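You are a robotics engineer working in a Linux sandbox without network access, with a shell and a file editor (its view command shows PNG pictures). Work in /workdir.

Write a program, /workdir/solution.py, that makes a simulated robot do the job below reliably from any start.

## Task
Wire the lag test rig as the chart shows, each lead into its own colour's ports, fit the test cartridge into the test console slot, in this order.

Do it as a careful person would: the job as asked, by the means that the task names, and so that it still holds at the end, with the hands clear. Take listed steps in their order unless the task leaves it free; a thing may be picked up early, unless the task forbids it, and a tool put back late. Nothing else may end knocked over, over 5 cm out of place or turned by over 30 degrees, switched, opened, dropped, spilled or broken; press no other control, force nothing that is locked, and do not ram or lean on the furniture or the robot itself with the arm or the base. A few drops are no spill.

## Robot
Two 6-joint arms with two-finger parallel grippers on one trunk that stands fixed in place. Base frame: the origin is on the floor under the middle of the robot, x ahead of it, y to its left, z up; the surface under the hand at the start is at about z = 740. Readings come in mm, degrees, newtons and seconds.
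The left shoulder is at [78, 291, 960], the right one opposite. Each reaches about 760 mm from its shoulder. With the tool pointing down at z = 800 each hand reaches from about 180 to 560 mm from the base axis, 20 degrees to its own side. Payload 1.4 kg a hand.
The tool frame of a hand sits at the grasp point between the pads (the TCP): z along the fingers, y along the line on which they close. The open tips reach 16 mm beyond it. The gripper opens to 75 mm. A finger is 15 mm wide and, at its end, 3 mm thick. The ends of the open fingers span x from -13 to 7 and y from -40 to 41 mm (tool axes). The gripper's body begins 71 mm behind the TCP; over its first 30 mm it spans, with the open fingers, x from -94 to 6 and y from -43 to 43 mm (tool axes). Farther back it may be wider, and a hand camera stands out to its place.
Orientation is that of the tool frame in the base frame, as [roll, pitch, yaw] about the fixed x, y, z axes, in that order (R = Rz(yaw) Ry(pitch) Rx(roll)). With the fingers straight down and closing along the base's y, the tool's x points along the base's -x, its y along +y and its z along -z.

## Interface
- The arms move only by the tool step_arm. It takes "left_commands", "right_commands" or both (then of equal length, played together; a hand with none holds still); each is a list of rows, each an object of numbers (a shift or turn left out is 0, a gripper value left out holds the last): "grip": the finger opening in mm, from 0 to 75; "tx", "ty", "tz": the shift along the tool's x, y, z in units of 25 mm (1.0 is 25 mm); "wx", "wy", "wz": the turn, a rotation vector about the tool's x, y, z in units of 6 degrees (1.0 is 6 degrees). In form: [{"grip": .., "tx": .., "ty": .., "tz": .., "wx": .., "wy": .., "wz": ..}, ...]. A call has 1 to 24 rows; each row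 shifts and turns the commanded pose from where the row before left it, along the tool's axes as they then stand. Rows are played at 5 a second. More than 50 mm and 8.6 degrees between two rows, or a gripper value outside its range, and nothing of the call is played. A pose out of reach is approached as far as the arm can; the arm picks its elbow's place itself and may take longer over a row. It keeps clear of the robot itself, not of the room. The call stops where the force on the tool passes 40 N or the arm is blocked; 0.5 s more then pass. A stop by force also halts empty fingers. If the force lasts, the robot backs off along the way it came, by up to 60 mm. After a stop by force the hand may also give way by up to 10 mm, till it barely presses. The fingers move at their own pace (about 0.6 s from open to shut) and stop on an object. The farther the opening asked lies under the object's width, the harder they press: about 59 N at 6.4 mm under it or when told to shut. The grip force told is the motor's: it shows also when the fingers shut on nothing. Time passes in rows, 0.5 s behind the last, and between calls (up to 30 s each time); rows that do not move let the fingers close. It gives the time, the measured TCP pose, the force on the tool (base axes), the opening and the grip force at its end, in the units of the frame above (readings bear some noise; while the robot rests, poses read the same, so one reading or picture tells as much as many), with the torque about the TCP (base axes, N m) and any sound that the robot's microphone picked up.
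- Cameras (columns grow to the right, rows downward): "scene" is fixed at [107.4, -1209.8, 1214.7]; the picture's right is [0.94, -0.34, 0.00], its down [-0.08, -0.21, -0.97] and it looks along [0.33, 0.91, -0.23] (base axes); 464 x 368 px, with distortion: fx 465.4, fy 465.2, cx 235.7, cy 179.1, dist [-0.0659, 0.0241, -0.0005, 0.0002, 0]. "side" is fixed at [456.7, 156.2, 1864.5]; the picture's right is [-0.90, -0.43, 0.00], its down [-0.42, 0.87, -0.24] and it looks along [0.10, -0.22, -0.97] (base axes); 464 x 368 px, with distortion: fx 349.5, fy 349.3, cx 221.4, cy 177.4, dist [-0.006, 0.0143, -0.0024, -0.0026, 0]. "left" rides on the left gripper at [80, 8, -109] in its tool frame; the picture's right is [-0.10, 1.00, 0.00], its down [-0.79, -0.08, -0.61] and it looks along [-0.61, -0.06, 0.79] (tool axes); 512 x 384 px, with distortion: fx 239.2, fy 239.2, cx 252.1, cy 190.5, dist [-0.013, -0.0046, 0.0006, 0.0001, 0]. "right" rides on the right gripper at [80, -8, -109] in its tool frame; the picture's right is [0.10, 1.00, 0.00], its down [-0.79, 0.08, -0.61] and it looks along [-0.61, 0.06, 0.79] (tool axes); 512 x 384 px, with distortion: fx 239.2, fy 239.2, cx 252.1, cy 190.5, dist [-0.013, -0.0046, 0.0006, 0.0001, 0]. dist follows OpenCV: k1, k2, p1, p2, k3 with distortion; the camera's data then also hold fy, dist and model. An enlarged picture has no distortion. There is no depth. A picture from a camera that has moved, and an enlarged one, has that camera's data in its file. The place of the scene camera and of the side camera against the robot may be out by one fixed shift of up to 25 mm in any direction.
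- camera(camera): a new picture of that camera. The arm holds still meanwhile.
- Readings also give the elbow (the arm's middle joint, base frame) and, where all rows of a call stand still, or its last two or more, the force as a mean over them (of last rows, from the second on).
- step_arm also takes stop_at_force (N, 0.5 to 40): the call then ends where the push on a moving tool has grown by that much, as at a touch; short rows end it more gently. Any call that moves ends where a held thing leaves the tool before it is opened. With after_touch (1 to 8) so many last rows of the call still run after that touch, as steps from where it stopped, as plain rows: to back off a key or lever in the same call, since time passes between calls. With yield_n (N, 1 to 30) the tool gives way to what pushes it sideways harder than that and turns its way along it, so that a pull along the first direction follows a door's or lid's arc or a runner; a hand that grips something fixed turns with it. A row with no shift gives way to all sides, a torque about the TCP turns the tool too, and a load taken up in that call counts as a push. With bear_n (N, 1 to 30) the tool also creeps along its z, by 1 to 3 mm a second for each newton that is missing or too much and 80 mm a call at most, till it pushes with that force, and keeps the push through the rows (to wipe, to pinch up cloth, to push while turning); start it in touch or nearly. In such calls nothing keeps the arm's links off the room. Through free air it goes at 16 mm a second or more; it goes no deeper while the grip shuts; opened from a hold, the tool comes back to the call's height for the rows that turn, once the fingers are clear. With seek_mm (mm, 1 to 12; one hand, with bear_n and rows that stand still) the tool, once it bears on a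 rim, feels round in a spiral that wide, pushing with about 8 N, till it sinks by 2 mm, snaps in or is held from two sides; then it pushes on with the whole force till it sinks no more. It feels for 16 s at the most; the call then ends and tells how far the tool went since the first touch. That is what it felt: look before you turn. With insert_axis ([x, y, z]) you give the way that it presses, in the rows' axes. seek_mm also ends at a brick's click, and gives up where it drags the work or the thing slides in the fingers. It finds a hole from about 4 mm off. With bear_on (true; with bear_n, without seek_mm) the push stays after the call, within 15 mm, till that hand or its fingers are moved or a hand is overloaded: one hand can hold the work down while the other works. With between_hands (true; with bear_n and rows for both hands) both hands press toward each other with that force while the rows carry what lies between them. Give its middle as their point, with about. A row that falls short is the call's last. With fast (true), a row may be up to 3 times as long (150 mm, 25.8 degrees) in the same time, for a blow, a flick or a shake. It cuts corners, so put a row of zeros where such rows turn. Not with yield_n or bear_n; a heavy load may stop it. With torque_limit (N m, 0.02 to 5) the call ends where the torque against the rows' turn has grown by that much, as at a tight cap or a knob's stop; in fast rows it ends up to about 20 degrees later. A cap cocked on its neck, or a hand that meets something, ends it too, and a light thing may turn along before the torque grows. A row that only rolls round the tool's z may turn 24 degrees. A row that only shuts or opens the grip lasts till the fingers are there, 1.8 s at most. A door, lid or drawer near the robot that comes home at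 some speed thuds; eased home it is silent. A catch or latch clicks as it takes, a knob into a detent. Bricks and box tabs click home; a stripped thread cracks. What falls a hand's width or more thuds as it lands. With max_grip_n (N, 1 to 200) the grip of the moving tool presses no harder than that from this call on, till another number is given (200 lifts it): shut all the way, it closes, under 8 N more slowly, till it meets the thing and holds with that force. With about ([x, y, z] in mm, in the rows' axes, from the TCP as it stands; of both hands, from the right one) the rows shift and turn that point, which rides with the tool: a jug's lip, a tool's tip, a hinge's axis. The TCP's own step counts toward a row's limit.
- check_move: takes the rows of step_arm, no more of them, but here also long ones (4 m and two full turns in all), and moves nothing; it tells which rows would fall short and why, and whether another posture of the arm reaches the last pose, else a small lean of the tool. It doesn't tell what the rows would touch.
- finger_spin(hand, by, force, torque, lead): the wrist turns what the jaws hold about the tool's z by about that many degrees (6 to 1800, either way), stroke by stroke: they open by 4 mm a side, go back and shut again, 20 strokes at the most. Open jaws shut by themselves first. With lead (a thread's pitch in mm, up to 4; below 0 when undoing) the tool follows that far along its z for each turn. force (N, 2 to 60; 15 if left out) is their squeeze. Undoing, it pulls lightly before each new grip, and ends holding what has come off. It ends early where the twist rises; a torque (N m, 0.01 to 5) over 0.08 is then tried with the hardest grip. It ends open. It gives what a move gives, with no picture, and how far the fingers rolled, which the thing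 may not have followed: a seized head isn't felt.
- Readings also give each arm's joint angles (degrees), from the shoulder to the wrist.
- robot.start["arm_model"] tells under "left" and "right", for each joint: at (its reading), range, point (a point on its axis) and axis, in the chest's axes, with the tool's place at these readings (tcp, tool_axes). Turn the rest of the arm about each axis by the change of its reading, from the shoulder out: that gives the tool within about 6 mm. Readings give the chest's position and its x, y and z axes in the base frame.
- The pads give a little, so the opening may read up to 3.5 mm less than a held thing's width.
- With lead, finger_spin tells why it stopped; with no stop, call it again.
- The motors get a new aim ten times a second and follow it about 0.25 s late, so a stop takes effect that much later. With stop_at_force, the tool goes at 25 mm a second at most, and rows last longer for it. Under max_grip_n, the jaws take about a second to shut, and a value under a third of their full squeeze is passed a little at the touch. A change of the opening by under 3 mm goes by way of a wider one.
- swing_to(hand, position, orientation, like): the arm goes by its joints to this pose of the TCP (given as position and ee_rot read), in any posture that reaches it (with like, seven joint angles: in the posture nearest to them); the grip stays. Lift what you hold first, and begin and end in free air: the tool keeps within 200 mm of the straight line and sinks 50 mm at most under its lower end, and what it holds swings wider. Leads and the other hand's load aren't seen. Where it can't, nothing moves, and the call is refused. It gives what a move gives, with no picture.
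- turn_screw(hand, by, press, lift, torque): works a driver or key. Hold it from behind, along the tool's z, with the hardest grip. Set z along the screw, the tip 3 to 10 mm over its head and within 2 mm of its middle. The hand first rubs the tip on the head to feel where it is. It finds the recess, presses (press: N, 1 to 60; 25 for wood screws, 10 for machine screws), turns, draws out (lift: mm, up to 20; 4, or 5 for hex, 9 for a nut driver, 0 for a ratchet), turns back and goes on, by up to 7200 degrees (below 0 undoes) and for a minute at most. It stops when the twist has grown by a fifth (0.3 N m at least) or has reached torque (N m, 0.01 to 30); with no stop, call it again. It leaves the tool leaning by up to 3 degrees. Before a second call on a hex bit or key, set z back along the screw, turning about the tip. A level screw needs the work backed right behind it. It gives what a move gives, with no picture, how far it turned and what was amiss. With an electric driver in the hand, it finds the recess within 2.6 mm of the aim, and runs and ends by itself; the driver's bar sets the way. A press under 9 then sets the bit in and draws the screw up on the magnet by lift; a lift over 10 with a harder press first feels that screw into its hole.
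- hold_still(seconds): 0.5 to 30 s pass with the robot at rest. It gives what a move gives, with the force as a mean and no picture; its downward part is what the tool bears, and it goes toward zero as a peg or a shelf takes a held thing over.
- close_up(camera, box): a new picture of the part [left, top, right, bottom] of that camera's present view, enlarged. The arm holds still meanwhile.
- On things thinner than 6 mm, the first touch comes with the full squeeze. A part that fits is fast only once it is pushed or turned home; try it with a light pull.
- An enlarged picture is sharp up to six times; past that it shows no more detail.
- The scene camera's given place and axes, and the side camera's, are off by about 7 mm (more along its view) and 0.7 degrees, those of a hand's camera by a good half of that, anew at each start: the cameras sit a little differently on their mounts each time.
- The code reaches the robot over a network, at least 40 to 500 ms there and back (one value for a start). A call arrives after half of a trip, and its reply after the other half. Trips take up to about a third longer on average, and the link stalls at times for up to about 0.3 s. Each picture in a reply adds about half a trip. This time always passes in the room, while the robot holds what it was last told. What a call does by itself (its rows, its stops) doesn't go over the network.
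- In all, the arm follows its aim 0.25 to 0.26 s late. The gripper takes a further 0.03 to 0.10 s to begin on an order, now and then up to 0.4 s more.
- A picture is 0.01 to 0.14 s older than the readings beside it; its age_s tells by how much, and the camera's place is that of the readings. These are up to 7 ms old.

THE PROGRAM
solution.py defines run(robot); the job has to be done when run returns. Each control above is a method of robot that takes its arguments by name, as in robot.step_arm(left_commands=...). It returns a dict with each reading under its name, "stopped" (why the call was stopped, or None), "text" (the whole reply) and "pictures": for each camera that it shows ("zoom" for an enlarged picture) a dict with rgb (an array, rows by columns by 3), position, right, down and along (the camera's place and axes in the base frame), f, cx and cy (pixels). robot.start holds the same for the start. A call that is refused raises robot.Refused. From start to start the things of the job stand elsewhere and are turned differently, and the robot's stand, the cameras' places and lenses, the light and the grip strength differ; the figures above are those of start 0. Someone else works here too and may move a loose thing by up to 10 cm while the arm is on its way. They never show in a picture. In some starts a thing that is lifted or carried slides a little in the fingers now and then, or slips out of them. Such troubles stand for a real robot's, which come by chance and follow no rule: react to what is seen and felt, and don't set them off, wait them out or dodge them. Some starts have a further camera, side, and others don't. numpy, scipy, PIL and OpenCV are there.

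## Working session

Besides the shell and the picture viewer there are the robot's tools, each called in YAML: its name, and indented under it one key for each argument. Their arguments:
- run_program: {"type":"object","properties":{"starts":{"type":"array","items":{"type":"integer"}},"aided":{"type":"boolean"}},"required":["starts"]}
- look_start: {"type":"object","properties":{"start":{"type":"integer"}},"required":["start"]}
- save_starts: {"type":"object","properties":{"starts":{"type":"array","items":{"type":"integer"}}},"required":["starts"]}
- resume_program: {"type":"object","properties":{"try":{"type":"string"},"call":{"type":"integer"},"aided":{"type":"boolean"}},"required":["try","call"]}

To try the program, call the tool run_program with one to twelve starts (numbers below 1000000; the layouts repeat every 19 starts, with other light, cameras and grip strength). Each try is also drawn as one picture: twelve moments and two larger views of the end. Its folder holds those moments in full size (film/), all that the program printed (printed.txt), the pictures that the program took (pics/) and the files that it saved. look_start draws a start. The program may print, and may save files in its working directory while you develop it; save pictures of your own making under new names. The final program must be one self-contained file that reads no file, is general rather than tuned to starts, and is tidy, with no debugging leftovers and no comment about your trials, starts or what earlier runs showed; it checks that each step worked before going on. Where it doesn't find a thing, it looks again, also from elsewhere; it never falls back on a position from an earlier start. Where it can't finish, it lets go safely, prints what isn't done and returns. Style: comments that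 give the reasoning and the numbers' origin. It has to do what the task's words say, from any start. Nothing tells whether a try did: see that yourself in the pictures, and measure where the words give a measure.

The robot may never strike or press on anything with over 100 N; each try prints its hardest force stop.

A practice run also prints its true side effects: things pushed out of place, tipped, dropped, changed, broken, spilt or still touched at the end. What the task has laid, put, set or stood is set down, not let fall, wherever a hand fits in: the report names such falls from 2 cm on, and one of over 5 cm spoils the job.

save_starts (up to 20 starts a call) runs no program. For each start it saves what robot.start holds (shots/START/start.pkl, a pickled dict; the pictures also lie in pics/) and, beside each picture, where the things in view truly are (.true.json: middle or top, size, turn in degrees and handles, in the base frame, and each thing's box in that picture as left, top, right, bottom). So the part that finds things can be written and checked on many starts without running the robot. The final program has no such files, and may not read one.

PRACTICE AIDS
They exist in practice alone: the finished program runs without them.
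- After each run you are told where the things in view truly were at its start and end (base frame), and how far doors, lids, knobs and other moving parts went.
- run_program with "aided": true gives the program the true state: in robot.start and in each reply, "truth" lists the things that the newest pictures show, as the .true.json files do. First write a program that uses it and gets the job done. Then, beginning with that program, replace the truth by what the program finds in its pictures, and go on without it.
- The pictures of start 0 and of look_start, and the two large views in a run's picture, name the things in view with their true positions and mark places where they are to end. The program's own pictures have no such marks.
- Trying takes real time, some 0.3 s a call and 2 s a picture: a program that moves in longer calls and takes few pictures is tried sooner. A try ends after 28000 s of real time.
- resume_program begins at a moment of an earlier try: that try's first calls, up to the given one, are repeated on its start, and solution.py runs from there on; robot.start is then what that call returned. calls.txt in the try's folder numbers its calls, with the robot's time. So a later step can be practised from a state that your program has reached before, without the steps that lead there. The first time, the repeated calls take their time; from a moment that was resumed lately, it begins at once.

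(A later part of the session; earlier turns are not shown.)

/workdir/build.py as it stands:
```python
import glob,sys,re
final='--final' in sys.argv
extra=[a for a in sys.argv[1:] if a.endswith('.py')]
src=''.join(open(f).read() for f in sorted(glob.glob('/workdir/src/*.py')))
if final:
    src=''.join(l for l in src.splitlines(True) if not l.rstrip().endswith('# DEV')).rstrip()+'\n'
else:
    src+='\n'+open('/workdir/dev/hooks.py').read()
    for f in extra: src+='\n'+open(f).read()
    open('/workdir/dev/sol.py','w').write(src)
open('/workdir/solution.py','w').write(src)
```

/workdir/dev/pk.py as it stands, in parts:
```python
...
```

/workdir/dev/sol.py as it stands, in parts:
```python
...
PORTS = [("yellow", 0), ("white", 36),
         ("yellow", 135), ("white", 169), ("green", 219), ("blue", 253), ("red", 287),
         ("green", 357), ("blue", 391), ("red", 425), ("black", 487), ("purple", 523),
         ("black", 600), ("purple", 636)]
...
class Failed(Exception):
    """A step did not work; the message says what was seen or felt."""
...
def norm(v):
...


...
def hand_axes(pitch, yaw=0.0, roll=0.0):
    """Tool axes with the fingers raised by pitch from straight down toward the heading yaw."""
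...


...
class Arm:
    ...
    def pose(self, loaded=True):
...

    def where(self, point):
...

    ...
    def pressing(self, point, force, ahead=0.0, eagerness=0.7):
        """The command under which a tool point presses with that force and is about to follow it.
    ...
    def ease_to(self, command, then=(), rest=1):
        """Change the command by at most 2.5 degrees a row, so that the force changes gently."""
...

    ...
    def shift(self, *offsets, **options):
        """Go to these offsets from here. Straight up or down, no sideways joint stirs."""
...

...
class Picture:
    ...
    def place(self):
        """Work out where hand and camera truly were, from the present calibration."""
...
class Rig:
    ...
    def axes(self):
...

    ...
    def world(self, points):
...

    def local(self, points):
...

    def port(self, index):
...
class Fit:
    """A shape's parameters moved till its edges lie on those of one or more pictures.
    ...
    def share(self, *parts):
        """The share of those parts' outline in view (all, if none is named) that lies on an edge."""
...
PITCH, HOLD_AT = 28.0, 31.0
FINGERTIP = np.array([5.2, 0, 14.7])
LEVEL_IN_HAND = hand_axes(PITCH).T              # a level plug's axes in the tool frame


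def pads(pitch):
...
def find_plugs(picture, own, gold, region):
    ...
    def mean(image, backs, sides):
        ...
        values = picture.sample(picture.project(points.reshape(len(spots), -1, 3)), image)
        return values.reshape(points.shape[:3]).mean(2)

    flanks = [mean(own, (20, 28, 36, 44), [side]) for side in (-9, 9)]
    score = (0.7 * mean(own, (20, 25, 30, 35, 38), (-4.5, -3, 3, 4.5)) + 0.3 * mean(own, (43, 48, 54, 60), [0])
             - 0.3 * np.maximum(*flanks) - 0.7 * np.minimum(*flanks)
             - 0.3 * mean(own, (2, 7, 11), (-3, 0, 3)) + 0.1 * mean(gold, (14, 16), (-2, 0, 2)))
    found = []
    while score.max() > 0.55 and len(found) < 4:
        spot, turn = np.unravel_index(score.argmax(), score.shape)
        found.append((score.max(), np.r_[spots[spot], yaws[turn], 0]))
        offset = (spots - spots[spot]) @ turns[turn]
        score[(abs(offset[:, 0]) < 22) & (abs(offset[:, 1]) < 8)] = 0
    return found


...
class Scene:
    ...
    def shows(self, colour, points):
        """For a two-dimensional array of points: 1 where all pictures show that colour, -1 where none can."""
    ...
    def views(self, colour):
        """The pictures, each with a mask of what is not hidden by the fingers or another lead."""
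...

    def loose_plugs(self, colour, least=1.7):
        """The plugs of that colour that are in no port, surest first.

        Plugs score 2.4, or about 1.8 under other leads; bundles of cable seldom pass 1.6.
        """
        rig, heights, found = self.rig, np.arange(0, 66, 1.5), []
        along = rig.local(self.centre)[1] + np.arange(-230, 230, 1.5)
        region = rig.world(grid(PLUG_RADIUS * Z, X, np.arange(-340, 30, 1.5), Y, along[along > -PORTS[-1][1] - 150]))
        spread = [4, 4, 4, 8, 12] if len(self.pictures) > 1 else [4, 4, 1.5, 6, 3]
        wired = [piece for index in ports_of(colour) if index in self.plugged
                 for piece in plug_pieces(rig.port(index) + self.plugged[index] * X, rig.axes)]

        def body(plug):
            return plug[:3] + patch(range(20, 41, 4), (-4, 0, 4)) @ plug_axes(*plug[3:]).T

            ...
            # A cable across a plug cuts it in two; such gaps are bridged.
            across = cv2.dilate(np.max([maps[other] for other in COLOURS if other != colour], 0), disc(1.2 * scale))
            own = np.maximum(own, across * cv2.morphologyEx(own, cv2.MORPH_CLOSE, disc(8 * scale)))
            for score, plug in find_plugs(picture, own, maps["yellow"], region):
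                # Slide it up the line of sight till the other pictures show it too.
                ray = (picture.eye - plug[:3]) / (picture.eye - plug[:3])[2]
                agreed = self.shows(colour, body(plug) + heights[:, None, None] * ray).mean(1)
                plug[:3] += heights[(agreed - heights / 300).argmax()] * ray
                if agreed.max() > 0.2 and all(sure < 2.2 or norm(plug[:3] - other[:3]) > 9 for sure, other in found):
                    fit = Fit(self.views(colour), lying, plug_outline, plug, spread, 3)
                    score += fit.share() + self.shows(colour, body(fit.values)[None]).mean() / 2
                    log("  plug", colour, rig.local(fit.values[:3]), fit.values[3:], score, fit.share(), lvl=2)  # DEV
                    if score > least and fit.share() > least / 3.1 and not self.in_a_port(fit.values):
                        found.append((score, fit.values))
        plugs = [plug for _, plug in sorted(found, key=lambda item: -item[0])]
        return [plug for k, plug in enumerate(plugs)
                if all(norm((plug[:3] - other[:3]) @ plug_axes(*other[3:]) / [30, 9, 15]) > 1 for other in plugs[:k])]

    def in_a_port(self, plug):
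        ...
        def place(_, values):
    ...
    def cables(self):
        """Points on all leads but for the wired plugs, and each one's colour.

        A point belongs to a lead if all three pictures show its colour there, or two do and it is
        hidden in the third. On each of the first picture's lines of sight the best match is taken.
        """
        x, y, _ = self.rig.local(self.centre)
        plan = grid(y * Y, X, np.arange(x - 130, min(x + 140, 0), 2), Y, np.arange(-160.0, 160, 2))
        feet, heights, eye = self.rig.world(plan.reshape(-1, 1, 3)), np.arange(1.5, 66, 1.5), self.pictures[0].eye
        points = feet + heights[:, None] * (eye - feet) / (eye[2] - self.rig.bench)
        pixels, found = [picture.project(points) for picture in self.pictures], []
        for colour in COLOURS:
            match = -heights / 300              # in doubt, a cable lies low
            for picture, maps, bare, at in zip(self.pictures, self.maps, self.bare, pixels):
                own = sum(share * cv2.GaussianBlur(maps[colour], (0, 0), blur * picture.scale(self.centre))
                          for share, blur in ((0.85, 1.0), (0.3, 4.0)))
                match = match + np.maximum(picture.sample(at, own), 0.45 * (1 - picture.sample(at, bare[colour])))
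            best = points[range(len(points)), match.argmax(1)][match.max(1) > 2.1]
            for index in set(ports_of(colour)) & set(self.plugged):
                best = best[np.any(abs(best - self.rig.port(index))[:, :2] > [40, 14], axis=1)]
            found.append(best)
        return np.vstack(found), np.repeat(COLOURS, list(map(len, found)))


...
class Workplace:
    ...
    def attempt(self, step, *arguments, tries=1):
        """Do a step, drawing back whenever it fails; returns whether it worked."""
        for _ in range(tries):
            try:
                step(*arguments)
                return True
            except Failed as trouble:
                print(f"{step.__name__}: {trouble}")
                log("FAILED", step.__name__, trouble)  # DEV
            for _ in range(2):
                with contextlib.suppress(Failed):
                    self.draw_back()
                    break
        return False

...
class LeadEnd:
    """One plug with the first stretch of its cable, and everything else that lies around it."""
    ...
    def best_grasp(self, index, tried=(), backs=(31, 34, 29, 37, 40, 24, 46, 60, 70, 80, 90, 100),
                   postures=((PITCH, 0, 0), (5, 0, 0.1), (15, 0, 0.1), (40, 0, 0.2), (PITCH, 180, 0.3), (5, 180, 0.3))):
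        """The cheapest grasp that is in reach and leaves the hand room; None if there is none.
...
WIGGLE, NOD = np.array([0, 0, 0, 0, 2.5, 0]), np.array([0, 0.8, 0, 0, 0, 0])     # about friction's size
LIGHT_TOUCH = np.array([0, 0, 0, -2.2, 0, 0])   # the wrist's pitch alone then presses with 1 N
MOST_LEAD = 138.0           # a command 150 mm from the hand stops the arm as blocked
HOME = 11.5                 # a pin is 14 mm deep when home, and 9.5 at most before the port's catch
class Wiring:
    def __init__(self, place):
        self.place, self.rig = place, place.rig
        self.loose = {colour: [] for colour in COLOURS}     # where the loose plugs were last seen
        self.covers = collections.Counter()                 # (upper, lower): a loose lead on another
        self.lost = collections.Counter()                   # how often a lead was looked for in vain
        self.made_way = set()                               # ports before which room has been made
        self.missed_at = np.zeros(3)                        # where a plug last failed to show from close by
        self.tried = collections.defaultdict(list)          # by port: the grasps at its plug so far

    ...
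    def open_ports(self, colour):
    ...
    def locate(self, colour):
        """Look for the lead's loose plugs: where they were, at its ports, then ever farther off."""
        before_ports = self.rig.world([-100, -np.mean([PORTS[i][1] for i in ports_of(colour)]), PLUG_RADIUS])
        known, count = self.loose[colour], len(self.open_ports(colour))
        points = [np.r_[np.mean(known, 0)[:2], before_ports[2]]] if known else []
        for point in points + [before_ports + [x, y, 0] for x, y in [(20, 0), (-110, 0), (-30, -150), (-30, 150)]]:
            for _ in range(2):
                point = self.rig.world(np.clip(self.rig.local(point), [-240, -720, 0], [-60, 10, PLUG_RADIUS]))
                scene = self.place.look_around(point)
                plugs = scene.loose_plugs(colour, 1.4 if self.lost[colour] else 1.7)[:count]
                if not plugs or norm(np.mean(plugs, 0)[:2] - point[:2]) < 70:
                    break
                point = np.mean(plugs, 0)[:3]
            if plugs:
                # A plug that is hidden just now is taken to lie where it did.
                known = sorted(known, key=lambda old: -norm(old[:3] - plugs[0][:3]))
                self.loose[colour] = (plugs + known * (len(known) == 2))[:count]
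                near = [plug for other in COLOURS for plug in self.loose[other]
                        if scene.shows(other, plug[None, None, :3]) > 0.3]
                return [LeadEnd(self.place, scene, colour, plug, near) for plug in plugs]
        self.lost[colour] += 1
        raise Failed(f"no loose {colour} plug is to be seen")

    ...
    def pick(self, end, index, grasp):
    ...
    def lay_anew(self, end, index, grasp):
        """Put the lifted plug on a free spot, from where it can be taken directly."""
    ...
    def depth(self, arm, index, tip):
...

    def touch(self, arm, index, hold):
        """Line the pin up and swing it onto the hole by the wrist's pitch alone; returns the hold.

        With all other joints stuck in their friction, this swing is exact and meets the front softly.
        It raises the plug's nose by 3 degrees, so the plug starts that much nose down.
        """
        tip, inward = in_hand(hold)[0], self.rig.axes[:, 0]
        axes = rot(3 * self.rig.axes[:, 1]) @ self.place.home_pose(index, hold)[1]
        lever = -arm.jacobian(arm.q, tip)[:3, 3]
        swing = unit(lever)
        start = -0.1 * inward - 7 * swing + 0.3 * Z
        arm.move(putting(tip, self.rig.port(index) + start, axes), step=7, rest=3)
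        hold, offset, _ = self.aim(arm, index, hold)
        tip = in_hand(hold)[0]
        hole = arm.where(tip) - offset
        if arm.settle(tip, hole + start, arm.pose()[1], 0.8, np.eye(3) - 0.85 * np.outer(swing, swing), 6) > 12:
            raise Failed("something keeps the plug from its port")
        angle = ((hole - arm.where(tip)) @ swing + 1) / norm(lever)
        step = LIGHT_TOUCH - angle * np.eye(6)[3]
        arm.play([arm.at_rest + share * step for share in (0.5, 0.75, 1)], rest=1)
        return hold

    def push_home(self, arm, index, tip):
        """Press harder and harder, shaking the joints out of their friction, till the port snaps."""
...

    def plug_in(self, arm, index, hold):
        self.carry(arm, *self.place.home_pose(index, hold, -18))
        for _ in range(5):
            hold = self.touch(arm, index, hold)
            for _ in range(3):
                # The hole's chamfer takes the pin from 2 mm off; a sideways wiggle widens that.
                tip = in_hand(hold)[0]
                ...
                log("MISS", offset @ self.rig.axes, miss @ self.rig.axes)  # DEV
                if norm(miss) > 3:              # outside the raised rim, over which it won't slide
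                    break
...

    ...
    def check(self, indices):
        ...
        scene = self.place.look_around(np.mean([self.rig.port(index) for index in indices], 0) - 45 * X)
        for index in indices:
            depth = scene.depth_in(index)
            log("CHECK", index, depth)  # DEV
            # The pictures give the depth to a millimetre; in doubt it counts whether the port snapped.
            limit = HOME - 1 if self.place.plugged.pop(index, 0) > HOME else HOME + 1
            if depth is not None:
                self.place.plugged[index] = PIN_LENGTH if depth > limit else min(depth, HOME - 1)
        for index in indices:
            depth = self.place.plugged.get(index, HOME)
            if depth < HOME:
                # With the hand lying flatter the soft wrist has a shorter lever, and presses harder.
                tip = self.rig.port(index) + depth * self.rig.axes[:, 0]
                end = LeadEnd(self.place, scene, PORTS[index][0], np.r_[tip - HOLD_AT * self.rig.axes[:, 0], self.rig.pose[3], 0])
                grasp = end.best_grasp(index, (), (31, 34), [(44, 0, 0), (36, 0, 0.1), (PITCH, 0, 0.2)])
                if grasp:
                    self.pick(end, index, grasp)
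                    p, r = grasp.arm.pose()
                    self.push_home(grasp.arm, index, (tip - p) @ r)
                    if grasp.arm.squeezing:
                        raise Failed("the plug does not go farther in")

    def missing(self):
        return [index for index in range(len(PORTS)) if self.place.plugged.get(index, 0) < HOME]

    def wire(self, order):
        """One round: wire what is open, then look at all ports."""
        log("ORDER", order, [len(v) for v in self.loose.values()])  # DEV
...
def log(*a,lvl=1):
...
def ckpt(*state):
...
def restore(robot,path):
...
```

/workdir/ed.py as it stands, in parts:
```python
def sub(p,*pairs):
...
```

```bash
cd /workdir && cp -r src src_v4 && cat ed.py dev/ed.py 2>/dev/null | head -30; cat dev/exp8.py; cat dev/hooks.py
```

```text
def sub(p,*pairs):
    p='/workdir/src/'+p+'.py';s=open(p).read()
    for a,b in zip(pairs[::2],pairs[1::2]):
        if isinstance(a,tuple):
            i=s.index(a[0]);j=s.index(a[1],i+1) if a[1] else len(s);s=s[:i]+b+s[j:]
        else:
            assert s.count(a)==1,(s.count(a),a);s=s.replace(a,b)
    open(p,'w').write(s)
def _run(robot):
    w=restore(robot,'/workdir/runs/018_start24/ck_62.pkl')[0];place=w.place
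    w.tried=collections.defaultdict(list);w.missed_at=np.zeros(3);w.lost=collections.Counter()
    for a in place.rig.arms:a.chest=np.array([0,0,960.])
    def one(col,back):
        for end in w.locate(col)[:1]:
            i=ports_of(col)[0];g=end.best_grasp(i,(),(back,))
            if g:
                w.pick(end,i,g);w.lift(end,g,g.target-20*X);place.zoom(g.arm,g.arm.where(PADS),2);log('after lift',g.arm.gap)
                w.lay_anew(end,i,g)
    for col,back in [('blue',90),('blue',70),('yellow',100),('white',80),('green',90),('red',60),('purple',90),('black',100)]:
        place.attempt(one,col,back)
import pickle as _pickle, time as _time, traceback as _tb
np.set_printoptions(precision=2,suppress=True,linewidth=220)
cv2.setNumThreads(1)
LOG={'f':None,'lvl':1,'n':0,'dbg':None}
def log(*a,lvl=1):
    a=[round(float(x),2) if isinstance(x,(float,np.floating)) else x for x in a]
    if LOG['f']: print(f"[{LOG['n']}]",*a,file=LOG['f'],flush=True)
    elif lvl<=LOG['lvl']: print(f"[{LOG['n']}]",*a)
def dbg(name,*a):
    if LOG['dbg']: LOG['dbg'](name,*a)
class _Rec:
    def __init__(s,robot):
        s.r=robot; s.start=robot.start; s.Refused=robot.Refused; s.f=open('log.pkl','wb'); s.last=robot.start
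        _pickle.dump(('start',{},robot.start,None),s.f); LOG['f']=open('log.txt','w')
    def __getattr__(s,n):
        def f(**k):
            if LOG['n']>LOG.get('limit',2500): raise RuntimeError('call limit')
            r=getattr(s.r,n)(**k); s.last=r; LOG['n']+=1
            _pickle.dump((n,k,r,None),s.f); s.f.flush()
            for key in r:
                if 'sound' in key.lower() or 'heard' in key.lower(): log('SOUND',key,r[key])
            return r
        return f
if 'run' in globals():
    _run=run
    def run(robot):
        t=_time.time()
        try: _run(_Rec(robot))
        finally: log('END real',_time.time()-t,'cpu',_time.process_time())

class _P(_pickle.Pickler):
    def persistent_id(s,o):
        if isinstance(o,type) and globals().get(o.__name__) is o and o.__module__==Failed.__module__: return o.__name__
        if isinstance(o,_Rec): return 'robot'
        if isinstance(o,np.ndarray) and o.size>150000: return 'big'
def ckpt(*state):
    if LOG['f']:
        with open(f"ck_{LOG['n']}.pkl",'wb') as f: _P(f).dump(state)
        log('CKPT')
def restore(robot,path):
    class U(_pickle.Unpickler):
        def persistent_load(s,k): return robot if k=='robot' else None if k=='big' else globals()[k]
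    d=path.rsplit('/',1)[0]
    if robot is not None: robot.start=_pickle.load(open(d+'/log.pkl','rb'))[2] if 'arm_model' not in robot.start or 'left' not in robot.start.get('pictures',{}) else robot.start
    return U(open(path,'rb')).load()
```

```bash
cd /workdir && python3 - <<'EOF'
import sys;sys.path.insert(0,'dev')
from ed import sub
sub('h_scene',
 ('    def loose_plugs(self','        along = rig.local'),
 '''    def loose_plugs(self, colour, known=(), least=1.7):
        """The plugs of that colour that are in no port, surest first; known ones are tried as well.

        Plugs score 2.4, or about 1.8 under other leads; bundles of cable seldom pass 1.6.
        """
        rig, heights, found = self.rig, np.arange(0, 66, 1.5), []
        guesses = [(FAINTEST_PLUG, plug) for plug in known]
''',
 ('                if agreed.max() > 0.2 and all','        plugs = [plug for _, plug in sorted(found'),
 '''                if agreed.max() > 0.2:
                    guesses.append((score, plug))
        for score, plug in sorted(guesses, key=lambda guess: -guess[0]):
            if all(sure < 2.2 or norm(plug[:3] - other[:3]) > 9 for sure, other in found):
                fit = Fit(self.views(colour), lying, plug_outline, plug, spread, 3)
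                score += fit.share() + self.shows(colour, body(fit.values)[None]).mean() / 2
                log("  plug", colour, rig.local(fit.values[:3]), fit.values[3:], score, fit.share(), lvl=2)  # DEV
                if score > least and fit.share() > least / 3.1 and not self.in_a_port(fit.values):
                    found.append((score, fit.values))
''',
 '''                best = best[np.any(abs(best - self.rig.port(index))[:, :2] > [40, 14], axis=1)]
''',
 '''                port = self.rig.port(index)
                best = best[np.any(abs(best - port)[:, :2] > [40, 14], axis=1)]
                # Against the fronts a wired cable may not show; it runs from its plug to where it does.
                raised = np.vstack([best[(best[:, 2] > port[2] - 12) & (best[:, 0] < port[0] - 60)], port - 105 * X])
                best = np.vstack([best, np.linspace(port - 40 * X, raised[norm(raised - port + 40 * X).argmin()], 20)])
''')
sub('f_plug',
 '''LEVEL_IN_HAND = hand_axes(PITCH).T              # a level plug's axes in the tool frame
''','''LEVEL_IN_HAND = hand_axes(PITCH).T              # a level plug's axes in the tool frame
FAINTEST_PLUG = 0.55                            # find_plugs gives a plug in full view 0.9, a cable 0.3
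''','score.max() > 0.55 and','score.max() > FAINTEST_PLUG and')
sub('p_wire',
 '''            for _ in range(2):
                point = self.rig.world(np.clip(''','''            plugs = []
            for _ in range(2):
                point = self.rig.world(np.clip(''',
 'scene.loose_plugs(colour, 1.4 if','scene.loose_plugs(colour, plugs + known, 1.4 if',
 'MOST_LEAD = 138.0','MOST_LEAD = 136.0',
 'def touch(self, arm, index, hold):','def touch(self, arm, index, hold, allowance):',
 '''        hole = arm.where(tip) - offset
''','''        hole = arm.where(tip) - offset + allowance
''',
 '''        for _ in range(5):
            hold = self.touch(arm, index, hold)
            for _ in range(3):
''','''        allowance = np.zeros(3)                 # a miss tends to repeat itself, so the next aim allows for it
        for _ in range(5):
            hold = self.touch(arm, index, hold, allowance)
            for slides in range(3):
''',
 '''                if norm(miss) > 3:              # outside''','''                if not slides and norm(miss) < 8:
                    allowance = np.clip(allowance - 0.7 * miss, -5, 5)
                if norm(miss) > 3:              # outside''',
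 ('        for index in indices:\n            depth = self.place.plugged.get(index, HOME)','    def missing(self)'),
 '''        for index in indices:
            if self.place.plugged.get(index, HOME) < HOME:
                self.finish(scene, index)

    def finish(self, scene, index):
        """Grasp a plug that sticks halfway anew and push it home; every third time, pull it out instead."""
        self.stuck[index] += 1
        pull, inward = self.stuck[index] % 3 == 0, self.rig.axes[:, 0]
        tip = self.rig.port(index) + self.place.plugged[index] * inward
        end = LeadEnd(self.place, scene, PORTS[index][0], np.r_[tip - HOLD_AT * inward, self.rig.pose[3], 0])
        # With the hand lying flatter the soft wrist has a shorter lever, and presses harder.
        grasp = end.best_grasp(index, (), (31, 34), [(PITCH, 0, 0.2)] + [(44, 0, 0), (36, 0, 0.1)] * (not pull))
        if grasp is None:
            raise Failed("neither hand gets at the plug in its port")
        self.pick(end, index, grasp)
        arm, (p, r) = grasp.arm, grasp.arm.pose()
        if pull:
            self.pull_out(arm, index, (tip - p) @ r)
            self.loose[end.colour].append(end.plug)
            self.lay_anew(end, index, grasp)
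        else:
            self.push_home(arm, index, (tip - p) @ r)
        if arm.squeezing:
            raise Failed("the plug does not go farther in")

''',
 '''    def plug_in(self, arm, index, hold):''',
 '''    def pull_out(self, arm, index, tip):
        """Pull harder and harder, in small steps, since the soft wrist springs back as the pin comes free."""
        for force in np.arange(4, 14, 1.5):
            command = arm.pressing(tip, -force * self.rig.axes[:, 0], 3, 1)
            arm.ease_to(command, [command + NOD, command - np.roll(NOD, 1), command])
            log("pull", force, (arm.where(tip) - self.rig.port(index)) @ self.rig.axes)  # DEV
            if self.depth(arm, index, tip) < -3:
                del self.place.plugged[index]
                return arm.ease_to(arm.at_rest)
        raise Failed("the plug neither goes home nor comes out")

    def plug_in(self, arm, index, hold):''',
 '''        self.made_way = set() ''','''        self.stuck = collections.Counter()                  # by port: how often its plug stuck halfway
        self.made_way = set() ''')
EOF
cat > dev/exp9.py <<'EOF'
def _run(robot):
    w=restore(robot,'/workdir/runs/025_start54/ck_260.pkl')[0];place=w.place
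    w.stuck=collections.Counter({10:2})
    place.attempt(w.check,[10])
    for _ in range(4):
        if w.open_ports('black'):
            ckpt(w,'black');place.attempt(w.next_plug,'black')
    place.attempt(w.check,range(10,14))
EOF
python3 build.py; (cd dev; python3 t49.py 025_54 203 | head -3); python3 build.py dev/exp9.py; sed -n 258,263p runs/025_start54/calls.txt | cut -c1-100
```

```text
[ -86.71 -597.7     5.47] [-16.27  -3.33] 0.21888905174662343 37 [ 413.42 -205.18  756.43]
[3.  1.6 0.7 1.5 2.8 4.2 5.6 6.9 8.3 9.7]
[[-101. -615.   24.]
258 420.9 s step_arm
259 422.1 s step_arm
260 424.0 s step_arm
261 427.3 s step_arm
262 430.6 s step_arm
263 430.8 s close_up
```

resume_program:
  try: "025_start54"
  call: 260

```text
start 54: the program ran to its end; ended at 507 s after 52 calls; force stops 0; side effects: none; picture: runs/026_start54/film.png
truly, at the start (base frame, mm): yellow lead middle [341.0, 240.0, 743.0]; yellow plug middle [450.0, 276.0, 746.0], turned -83.0 degrees; yellow plug middle [455.0, 230.0, 746.0], turned -83.0 degrees; white lead middle [307.0, 316.0, 743.0]; white plug middle [414.0, 356.0, 746.0], turned -81.0 degrees; white plug middle [421.0, 310.0, 746.0], turned -81.0 degrees; green lead middle [256.0, 15.0, 743.0]; green plug middle [358.0, 67.0, 746.0], turned -74.0 degrees; green plug middle [371.0, 20.0, 746.0], turned -76.0 degrees; blue lead middle [330.0, 167.0, 743.0]; blue plug middle [443.0, 183.0, 746.0], turned -93.0 degrees; blue plug middle [441.0, 137.0, 746.0], turned -93.0 degrees; red lead middle [346.0, 71.0, 743.0]; red plug middle [459.0, 55.0, 746.0], turned -110.0 degrees; red plug middle [444.0, 12.0, 746.0], turned -110.0 degrees; black lead middle [281.0, -234.0, 743.0]
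truly, at the end (base frame, mm): yellow lead middle [390.0, 322.0, 757.0]; yellow plug middle [498.0, 388.0, 770.0], turned -90.0 degrees; yellow plug middle [498.0, 253.0, 770.0], turned -91.0 degrees; white lead middle [307.0, 316.0, 743.0]; white plug middle [414.0, 356.0, 746.0], turned -81.0 degrees; white plug middle [421.0, 310.0, 746.0], turned -81.0 degrees; green lead middle [256.0, 15.0, 743.0]; green plug middle [358.0, 67.0, 746.0], turned -74.0 degrees; green plug middle [371.0, 20.0, 746.0], turned -76.0 degrees; blue lead middle [330.0, 167.0, 743.0]; blue plug middle [443.0, 183.0, 746.0], turned -93.0 degrees; blue plug middle [441.0, 137.0, 746.0], turned -93.0 degrees; red lead middle [346.0, 71.0, 743.0]; red plug middle [459.0, 55.0, 746.0], turned -110.0 degrees; red plug middle [444.0, 12.0, 746.0], turned -110.0 degrees; black lead middle [413.0, -154.0, 782.0]
```

```bash
cd /workdir && grep -v "nudge\|settle\|align\| plug " runs/026_start54/log.txt | cut -c1-150; python3 dev/pk.py 4 0.62 026_54:1-52
```

```text
[6]   port 10 [10.67 -0.66  0.5 ] 0.93 0.56
[6] CHECK 10 10.67
[6] PLUG black right [ -20.5 -487.    29.5] [0.05 0.  ] cost 1.14 False 34 19.6 None
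[9] hover [-0.75 -0.45  0.89] 0.97 0.73 160
[11] down [-3.66 -1.14 -0.25]
[12] closed 10.1
[13] pull 4.0 [ 9.9   0.49 -0.54]
[14] pull 5.5 [-2.88  0.05 -3.67]
[15] pull 7.0 [-52.88  -9.15 -26.58]
[16] lay anew [ -80.  -459.     5.8] 0.0
[21] CKPT
[27] PORT 10
[27] PLUG black right [ -77.05 -458.15    6.54] [22.89 -2.65] cost 0.79 True 29 19.6 None
[30] hover [-0.01  0.48  0.22] -0.14 0.79 165
[32] down [2.24 0.26 1.17]
[33] closed 10.1
[33] lift [0. 0. 0.] 45.05
[35] hold [-4.54  0.03  0.15  0.34 -0.86] 0.87 0.89
[35] snag 0.0
[38] hold [-5.42 -0.09  0.68  0.09 -1.13] 0.79 0.95
[38]   ring 10 [-0.36 -0.24] 0.3
[38]   ring ok
[41] feel [ 4.05 -0.68  0.72]
[42] push 8 [ 8.88 -1.5   0.63] 
[43] SOUND heard snap
[43] push 11 [14.11 -1.84  0.85] snap
[52]   port 10 [14.12 -0.5   0.23] 0.92 0.4
[52] CHECK 10 14.12
[52]   port 11 [13.76 -0.16  0.1 ] 0.94 1.0
[52] CHECK 11 13.76
[52]   port 12 [14.27  0.33  0.23] 0.95 0.49
[52] CHECK 12 14.27
[52]   port 13 [14.2   0.06  0.12] 0.96 1.0
[52] CHECK 13 14.2
[52] END real 111.86 cpu 4.53
```

View /workdir/tmp/a.png

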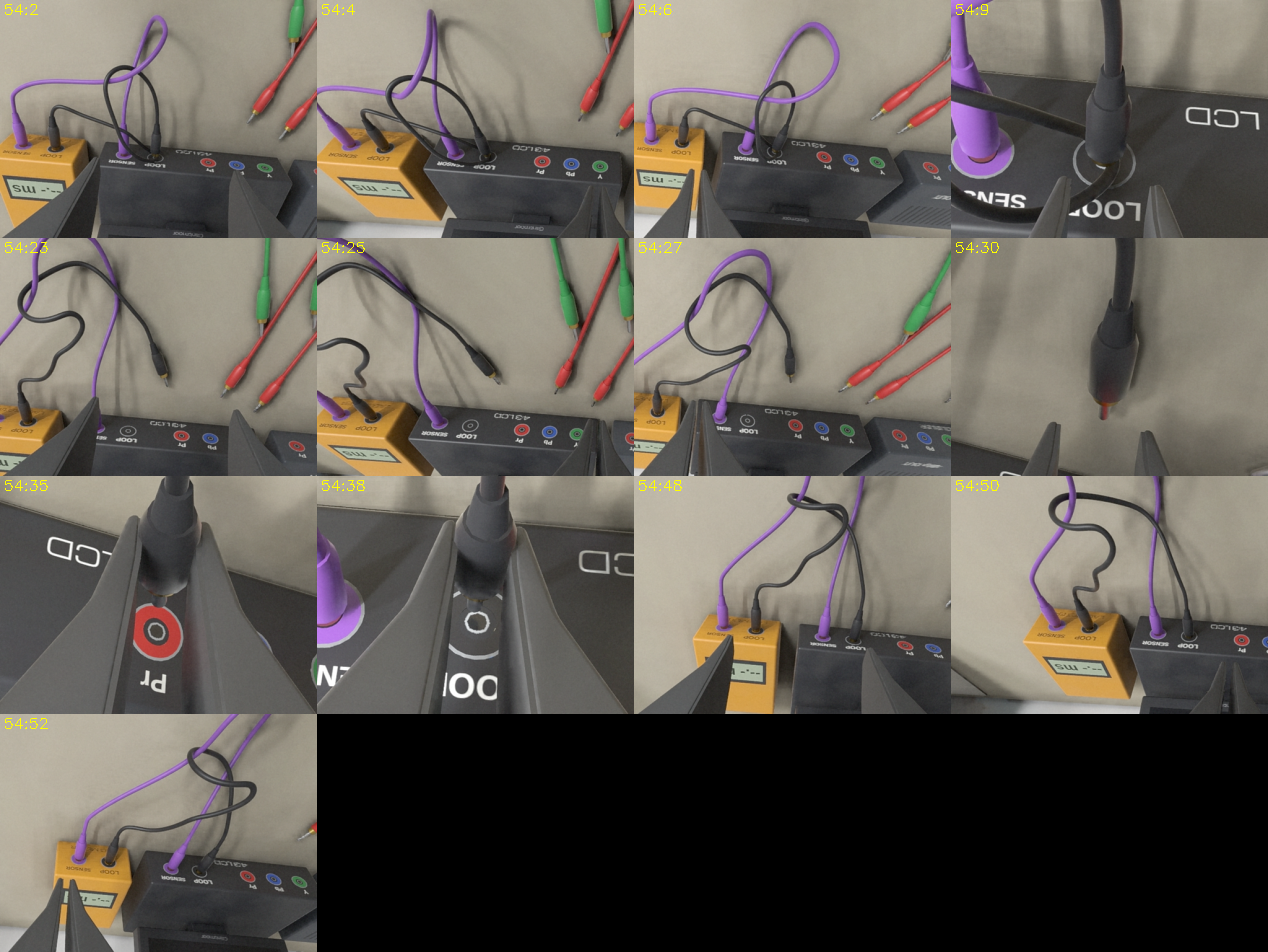

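```bash
cd /workdir && python3 - <<'EOF'
import sys;sys.path.insert(0,'dev')
from ed import sub
sub('p_wire','''arm.pressing(tip, -force * self.rig.axes[:, 0], 3, 1)''','''arm.pressing(tip, force * self.rig.axes @ [-1, 0, 0.1], 3, 1)''',
'''            if self.depth(arm, index, tip) < -3:
                del self.place.plugged[index]
                return arm.ease_to(arm.at_rest)
''','''            if self.depth(arm, index, tip) < 2:
                del self.place.plugged[index]
                arm.ease_to(arm.at_rest)
                return arm.shift(-20 * X, -30 * X + 12 * Z, step=8)
''')
sub('z_run','for _ in range(4):','for _ in range(5):')
EOF
cat src/d_rig.py src/e_edges.py build.py; grep -n "peaks\|to_tool\|doubt" src/*.py | cut -c1-120
```

```text
# ---------------------------------------------------------------- the rig, and calibration on it
class Rig:
    """Where the rig stands and how both arms misread: one least-squares fit to all sightings."""

    # Spread of the unknowns before any picture. The rig: x, y, bench height, heading. An arm: as
    # Arm.errors, from the robot's description (2 to 6 degrees in all; camera 4 mm, 0.4 degrees).
    RIG_SPREAD = [100, 300, 4, 10]
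    ARM_SPREAD = [0.5, 0.5, 0.5, 2, 2, 2] + [3] * 3 + [0.4] * 3 + [4, 6, 3]
    WOBBLE = np.array([0.04, 0.03, 0.03, 0.05, 0.07, 0.07])     # what the arm's model leaves over
    SLACK = np.array([0.12, 0.04, 0.04, 0.08, 0.2, 0.1])        # the same after a quick move

    def __init__(self, arms):
        self.arms = arms
        self.guess = np.array([550.0, 340, 737, 0])   # at the edge of reach, on the bench, facing us
        self.pose = self.guess.copy()
        self.sightings = []
        self.bench_rgb = {}

    @property
    def axes(self):
        return rot(self.pose[3] * Z)

    @property
    def bench(self):
        return self.pose[2]

    def world(self, points):
        return self.pose[:3] + np.asarray(points, float) @ self.axes.T

    def local(self, points):
        return (points - self.pose[:3]) @ self.axes

    def port(self, index):
        return self.world([0, -PORTS[index][1], PORT_HEIGHT])

    def balanced(self, picture):
        """The picture with its camera's colour cast and brightness taken out."""
        return picture.rgb / self.bench_rgb[picture.arm] * BENCH_RGB

    def learn_bench_colour(self, picture):
        points = grid(picture.eye * [1, 1, 0] + self.bench * Z, X, np.arange(0, 250, 3.0),
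                      Y, np.arange(-120, 120, 3.0))
        pixels = picture.project(points)
        seen = (picture.sample(pixels, picture.clear(6)) > 0.99) & (self.local(points)[..., 0] < -50)
        self.bench_rgb[picture.arm] = np.median(picture.sample(pixels)[seen], 0)

    def linearise(self, picture, points, pixels, on_tool):
        """Pixel misses of one sighting, and their slopes by the unknowns and by the wobble."""
        arm = picture.arm
        picture.wobble = np.zeros(6)
        picture.place()
        at = picture.from_tool(points) if on_tool else self.world(points)
        seen = picture.project(at)
        by_point = np.stack([picture.project(at + 0.01 * axis) - seen for axis in (X, Y, Z)], -1) * 100

        def turning(axes, centres):
            return np.radians(np.cross(axes, at[:, None] - centres)).transpose(0, 2, 1)

        slopes = np.zeros((len(at), 2, 4 + 15 * len(self.arms)))
        by_joint, by_base = np.zeros((len(at), 2, 6)), -by_point * (not on_tool)
        if not on_tool:
            by_joint = -by_point @ turning(picture.joint_axes, picture.joint_points)
            slopes[..., :4] = np.dstack([by_point, by_point @ turning(Z[None], self.pose[:3])])
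        first = 4 + 15 * self.arms.index(arm)
        slopes[..., first:first + 15] = np.dstack(
            [by_joint - by_base @ arm.start_levers, -by_point @ picture.tool,
             -by_point @ turning(picture.tool.T, picture.eye), by_base])
        return (pixels - seen).ravel(), slopes.reshape(2 * len(at), -1), by_joint.reshape(-1, 6)

    def add(self, picture, points, pixels, noise, on_tool=False):
        """Take in points (rig frame, or tool frame) seen at pixels, and fit everything anew."""
        self.sightings.append((picture, np.array(points, float), np.array(pixels), noise, on_tool,
                               np.ones(2 * len(points))))
        spread = np.array(self.RIG_SPREAD + self.ARM_SPREAD * len(self.arms)) + 1e-4
        for round_ in range(8):
            now = np.concatenate([self.pose - self.guess] + [arm.errors for arm in self.arms])
            normal, pull, parts = np.diag(spread ** -2), -now / spread ** 2, []
            for shot, where, seen, sigma, fixed, trust in self.sightings:
                miss, slopes, by_joint = self.linearise(shot, where, seen, fixed)
                weight = np.linalg.inv(np.diag(sigma ** 2 / trust)
                                       + by_joint * self.WOBBLE ** 2 @ by_joint.T)
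                normal += slopes.T @ weight @ slopes
                pull += slopes.T @ weight @ miss
                parts.append((miss, slopes, by_joint, weight))
            step = np.linalg.solve(normal, pull)
            self.pose = self.pose + step[:4]
            for arm, change in zip(self.arms, step[4:].reshape(-1, 15)):
                arm.errors = arm.errors + change
            change = 0
            for (shot, _, _, sigma, _, trust), (miss, slopes, by_joint, weight) in zip(self.sightings, parts):
                miss = miss - slopes @ step
                shot.wobble = self.WOBBLE ** 2 * (by_joint.T @ weight @ miss)
                shot.place()
                if round_:                      # a ring that was mistaken loses its say
                    new = 1 / (1 + ((miss - by_joint @ shot.wobble) / (3 * sigma)) ** 2)
                    change, trust[:] = max(change, abs(new - trust).max()), new
                shot.left_over = miss - by_joint @ shot.wobble  # DEV
            if round_ and abs(step).max() < 0.05 and change < 0.1:
                break
        self.cov = np.linalg.inv(normal)  # DEV

    def match_rings(self, picture, depth):
        """Pixels of coloured rings by port index, found without knowing where the rig stands.

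        The picture is redrawn on a plane that far behind the supposed fronts. However wrong the
        pose, the row of rings then maps to the ports' spacing by a projective map of a line,
        which any three of them fix.
        """
        _, across, up = self.axes.T
        foot = self.world([depth, self.local(picture.eye)[1], 0])
        points = grid(foot, up, np.arange(-40.0, 100), -across, np.arange(-420.0, 420))
        pixels = picture.project(points)
        front = picture.sample(pixels, self.balanced(picture) * picture.clear(4)[..., None])
        radius = np.hypot(*np.mgrid[-15:16, -15:16])
        ring, around = (radius > 4.5) & (radius < 8.3), (radius > 11) & (radius < 15) | (radius < 2)
        kernel = (ring / ring.sum() - 2 * around / around.sum()).astype(np.float32)
        spots = []
        for colour, hue in HUES.items():
            score = cv2.filter2D(hue_strength(front, hue), -1, kernel)
            spots += [(colour, spot) for spot in peaks(score, 0.2, 21)[:4]]
        pairs = [(index, spot) for colour, spot in spots
                 for index, port in enumerate(PORTS) if port[0] == colour]
        if len(pairs) < 8:
            return {}
        along = np.array([PORTS[index][1] for index, _ in pairs], float)
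        row, column = np.array([spot for _, spot in pairs], float).T
        best, best_score = [], 0
        for three in map(list, itertools.combinations(np.argsort(along), 3)):
            ratio = np.diff(column[three]) / np.maximum(np.diff(along[three]), 1e-6)
            if ratio.min() < 0.6 or ratio.max() > 1.6:
                continue
            s, u = along[three], column[three]
            a, b, c = np.linalg.solve(np.c_[s, np.ones(3), -s * u], u)
            line = np.polyfit(u, row[three], 1)
            miss = np.hypot((a * along + b) / (c * along + 1) - column, np.polyval(line, column) - row)
            score = np.maximum(1 - (miss / 4) ** 2, 0).sum()
            if score > best_score and abs(line[0]) < 0.25 and abs(c) < 1e-3:
                best, best_score = np.flatnonzero(miss < 4), score
        return {pairs[k][0]: pixels[pairs[k][1]] for k in best} if len(best) >= 5 else {}

    def fit_ring(self, picture, index, clear, reach):
        """Where on the front a port's middle shows, looked for within reach mm, or None.

        The middle is the point about which six rings of one colour each explain the patch best.
        """
        _, across, up = self.axes.T
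        centre = self.port(index)
        scale = picture.scale(centre)
        pitch, blur = max(0.2, 0.5 / scale), max(0.12, 0.75 / scale)
        steps = np.arange(-10.5 - reach, 10.5 + reach, pitch)
        pixels = picture.project(grid(centre, across, steps, up, steps))
        seen = picture.sample(pixels, clear) > 0.99
        colours = picture.sample(pixels)[seen]
        places = np.stack(np.meshgrid(steps, steps, indexing="ij"), -1)[seen]
        enough = 0.22 * np.pi * (10.5 / pitch) ** 2

        def explain(middle, softness, stride=1, trust=None):
            offset = places[::stride] - middle
            radius = norm(offset)
            inside = radius < 10.5
            if inside.sum() * stride < enough:
                return None
            offset, radius, values = offset[inside], radius[inside], colours[::stride][inside]
            edge = np.tanh((radius[:, None] - RING_EDGES) / (1.25 * softness))
            basis = np.c_[edge, np.ones(len(edge))]
            weighted = basis.T * (1 if trust is None else trust[inside])
            levels = np.linalg.solve(weighted @ basis + np.diag([0.3] * 5 + [0]), weighted @ values)
            rest = values - basis @ levels
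            slope = (1 - edge ** 2) / (1.25 * softness) @ levels[:5]
            return rest.var(0).sum() / (values.var(0).sum() + 1), inside, rest, slope, unit(offset)

        shifts = np.arange(-reach, reach + 0.1, 0.75)
        tried = [(explain(np.array(m), max(blur, 0.4), 3), m) for m in itertools.product(shifts, shifts)]
        tried = [(fit[0], m) for fit, m in tried if fit is not None]
        if not tried:
            return None
        middle, trust = np.array(min(tried)[1]), np.ones(len(places))
        for softness in [max(blur, 0.4)] * 3 + [blur] * 5:
            fit = explain(middle, softness, trust=trust)
            if fit is None:
                return None
            unexplained, inside, rest, slope, outward = fit
            trust[inside] = 1 / (1 + (norm(rest) / (4 * np.median(norm(rest)))) ** 2)
            normal = outward.T * (trust[inside] * (slope ** 2).sum(1)) @ outward + np.eye(2)
            middle = middle - np.linalg.solve(normal, outward.T @ (trust[inside] * (slope * rest).sum(1)))
        log("  ring", index, middle, round(unexplained, 2), lvl=2)  # DEV
        if unexplained > 0.35 or abs(middle).max() > reach + 0.75:
            return None
        return centre + middle[0] * across + middle[1] * up

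    def sight(self, picture, hidden=(), search=False):
        """Improve the calibration with the rings in a picture; returns the ports that were seen."""
        if search:
            depths = (0, -25, 25) if self.sightings else (0, -30, 30, -60, 60, -90, -120)
            rough = max((self.match_rings(picture, depth) for depth in depths), key=len)
            log("  rough", list(rough))  # DEV
            if rough:
                self.add(picture, [self.local(self.port(i)) for i in rough], list(rough.values()), 1.5)
                self.sightings.pop()
            elif not any(shot.arm is picture.arm for shot, *_ in self.sightings):
                return []
        clear = picture.clear(5 if search else 0.3, hidden)
        found = {}
        for index in range(len(PORTS)):
            sight_line = self.port(index) - picture.eye
            pixel = picture.project(self.port(index))
            facing = unit(sight_line) @ self.axes[:, 0]
            if facing > 0.45 and norm(sight_line) < 480 and np.all(abs(pixel / picture.size - 0.5) < 0.5):
                found[index] = self.fit_ring(picture, index, clear, 3.0)
        found = {index: picture.project(at) for index, at in found.items() if at is not None}
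        if found:
            noise = 0.25 + 0.06 * picture.scale(self.port(min(found)))
            self.add(picture, [self.local(self.port(i)) for i in found], list(found.values()), noise)
        return list(found)

    def align(self, picture, plugged):
        """Correct one picture's pose by all the coloured rings and wired plugs in it.

        After a quick move the joints lie anywhere in their play, which shifts a view by up to 3 mm.
        """
        nearest = min(range(len(PORTS)), key=lambda index: norm(picture.project(self.port(index)) - picture.size / 2))
        scale, rgb, clear = picture.scale(self.port(nearest)), self.balanced(picture), picture.clear(2)
        reach, score, full = int(6 * scale), 0, 0
        for colour, hue in HUES.items():
            rings = [[self.port(index) + radius * CIRCLE for index in ports_of(colour)] for radius in RING_EDGES[2:4]]
            plugs = [piece for index in ports_of(colour) if index in plugged
                     for piece in plug_pieces(self.port(index) + plugged[index] * X, self.axes)[BODY:]]
            drawn = np.maximum(picture.cover(rings[1], 0) - picture.cover(rings[0], 0), picture.cover(plugs, 0))
            fine, coarse = (cv2.GaussianBlur(drawn.astype(np.float32), (0, 0), blur * scale) for blur in (0.5, 2))
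            shown = np.pad(np.minimum(hue_strength(rgb, hue), 0.5) * clear, reach).astype(np.float32)
            score = score + cv2.matchTemplate(shown, (fine - coarse) * clear, cv2.TM_CCORR)
            full += 0.5 * ((fine - coarse) * fine * clear).sum()
        score = cv2.resize(score, None, fx=5, fy=5, interpolation=cv2.INTER_LANCZOS4)
        shift = (np.array(cv2.minMaxLoc(score)[3]) - 2) / 5 - reach
        log("  align", shift / scale, score.max() / max(full, 1), full / scale ** 2, lvl=2)  # DEV
        picture.aligned = (shift / scale, score.max() / max(full, 1), full / scale ** 2)  # DEV
        if score.max() > max(0.35 * full, 4 * scale ** 2):
            at = self.port(nearest)[None]
            slopes = self.linearise(picture, self.local(at), picture.project(at), False)[2] * self.SLACK
            picture.wobble = self.SLACK * np.linalg.lstsq(slopes, shift, rcond=None)[0]
            picture.place()


# ------------------------------------------------------------------- fitting shapes to outlines
def outline(picture, pieces, spacing=4.0):
    """Points along the outline of convex pieces (corner points), every few pixels.

    Returns the points, the outline's outward normals in the picture, and the piece of each.
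    """
    pixels = [picture.project(piece).astype(np.float32) for piece in pieces]
    hulls = [cv2.convexHull(flat, returnPoints=False).ravel() for flat in pixels]
    points, normals, owners = [], [], []
    for k, (piece, flat, hull) in enumerate(zip(pieces, pixels, hulls)):
        loop = np.r_[hull, hull[0]]
        run = np.r_[0, np.cumsum(norm(np.diff(flat[loop], axis=0)))]
        at = np.arange(0, run[-1], spacing)

        def along(values, places):
            return np.stack([np.interp(places % run[-1], run, v) for v in values[loop].T], -1)

        normal = unit(along(flat, at + 1) - along(flat, at - 1))[:, ::-1] * [1, -1]
        outside = along(flat, at) + 1.5 * normal
        free = np.ones(len(at), bool)
        for other in set(range(len(pieces))) - {k}:
            corners = pixels[other][hulls[other]]
            outward = (np.roll(corners, -1, 0) - corners)[:, ::-1] * [1, -1]
            free &= (outside @ outward.T > (corners * outward).sum(1)).any(1)
        points.append(along(piece, at)[free])
        normals.append(normal[free])
        owners.append(np.full(free.sum(), k))
    return np.vstack(points), np.vstack(normals), np.concatenate(owners)


def edge_offsets(picture, pixels, normals, reach, clear):
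    """Along each normal: offset of the likeliest edge within reach, its contrast, and if seen."""
    steps = np.arange(-np.ceil(reach) - 2, np.ceil(reach) + 2.1, 0.5)
    across = normals[:, ::-1] * [1, -1]
    lines = pixels[:, None] + steps[:, None] * normals[:, None]
    # Square roots, so that an edge between two dark things counts too.
    profile = np.sqrt(sum(picture.sample(lines + k * across[:, None]) for k in (-1.3, 0, 1.3)) / 3)
    change = norm(profile[:, 4:] - profile[:, :-4])
    steps = steps[2:-2]
    crest = (change[:, 1:-1] >= change[:, :-2]) & (change[:, 1:-1] >= change[:, 2:])
    best = 1 + (crest * np.tanh(change[:, 1:-1] / 3) * np.exp(-(steps[1:-1] / reach) ** 2)).argmax(1)
    before, top, after = (change[np.arange(len(best)), best + k] for k in (-1, 0, 1))
    fine = np.clip((after - before) / np.maximum(2 * top - before - after, 1e-3), -1, 1) / 4
    seen = picture.sample(pixels[:, None] + [[-2], [2]] * normals[:, None], clear).min(1) > 0.99
    return steps[best] + fine, top, seen


class Fit:
    """A shape's parameters moved till its edges lie on those of one or more pictures.

    place(picture, values) gives the shape's (origin, axes); edges(picture, origin, axes) gives
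    points, normals and part numbers; views are (picture, mask) pairs; spread says how well the
    start values are known, and reach (mm) how far off the edges may be at first.
    """

    def __init__(self, views, place, edges, start, spread, reach):
        values, spread = np.array(start, float), np.array(spread, float)
        for narrowing in (1, 0.7, 0.5, 0.3, 0.15, 0, 0):
            rows = []
            for picture, clear in views:
                origin, axes = place(picture, values)
                points, normals, parts = edges(picture, origin, axes)
                pixels, own = picture.project(points), (points - origin) @ axes
                width = max(2.0, narrowing * reach * picture.scale(origin))
                offset, contrast, seen = edge_offsets(picture, pixels, normals, width, clear)
                slopes = []
                for change in 0.01 * np.eye(len(values)):
                    origin, axes = place(picture, values + change)
                    slopes.append(100 * ((picture.project(origin + own @ axes.T) - pixels) * normals).sum(1))
                rows.append(np.c_[offset, contrast, np.full(len(seen), width), parts,
                                  np.transpose(slopes)][seen])
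                drawn = (pixels + offset[:, None] * normals)[seen]  # DEV
            rows = np.vstack(rows)
            (offset, contrast, width, parts), slopes = rows[:, :4].T, rows[:, 4:]
            step = np.zeros(len(values))
            for softness in (1, 0.6, 0.4, 0.3, 0.3):
                weight = np.tanh(contrast) ** 2 / (1 + ((offset - slopes @ step) / (softness * width)) ** 2) ** 2
                weight = weight / width         # neighbouring points err alike: each counts less
                normal = slopes.T * weight @ slopes + np.diag(spread ** -2)
                step = np.linalg.solve(normal, slopes.T @ (weight * offset) + (start - values) / spread ** 2)
            values = values + step
        self.values, self.parts = values, parts
        self.doubt = np.sqrt(np.diag(np.linalg.inv(normal)))
        self.good = (abs(offset - slopes @ step) < 1.3) & (contrast > 0.45)
        dbg("fit", views, [p.project(edges(p, *place(p, values))[0]) for p, _ in views], drawn, self)  # DEV

    def share(self, *parts):
        """The share of those parts' outline in view (all, if none is named) that lies on an edge."""
        mine = np.isin(self.parts, parts or self.parts)
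        return self.good[mine].sum() / max(mine.sum(), 6)


import glob,sys,re
final='--final' in sys.argv
extra=[a for a in sys.argv[1:] if a.endswith('.py')]
src=''.join(open(f).read() for f in sorted(glob.glob('/workdir/src/*.py')))
if final:
    src=''.join(l for l in src.splitlines(True) if not l.rstrip().endswith('# DEV')).rstrip()+'\n'
else:
    src+='\n'+open('/workdir/dev/hooks.py').read()
    for f in extra: src+='\n'+open(f).read()
    open('/workdir/dev/sol.py','w').write(src)
open('/workdir/solution.py','w').write(src)
src/c_picture.py:36:    def to_tool(self, points):
src/c_picture.py:110:def peaks(score, floor, spacing):
src/d_rig.py:120:            spots += [(colour, spot) for spot in peaks(score, 0.2, 21)[:4]]
src/e_edges.py:83:        self.doubt = np.sqrt(np.diag(np.linalg.inv(normal)))
src/h_scene.py:108:            match = -heights / 300              # in doubt, a cable lies low
src/p_wire.py:370:            # The pictures give the depth to a millimetre; in doubt it counts whether the port snapped
src/r_fit.py:60:        log("carried", fit.values, fit.share(), fit.doubt)  # DEV
src/r_fit.py:214:        log("seat", fit.values, fit.share(), fit.doubt)  # DEV
```

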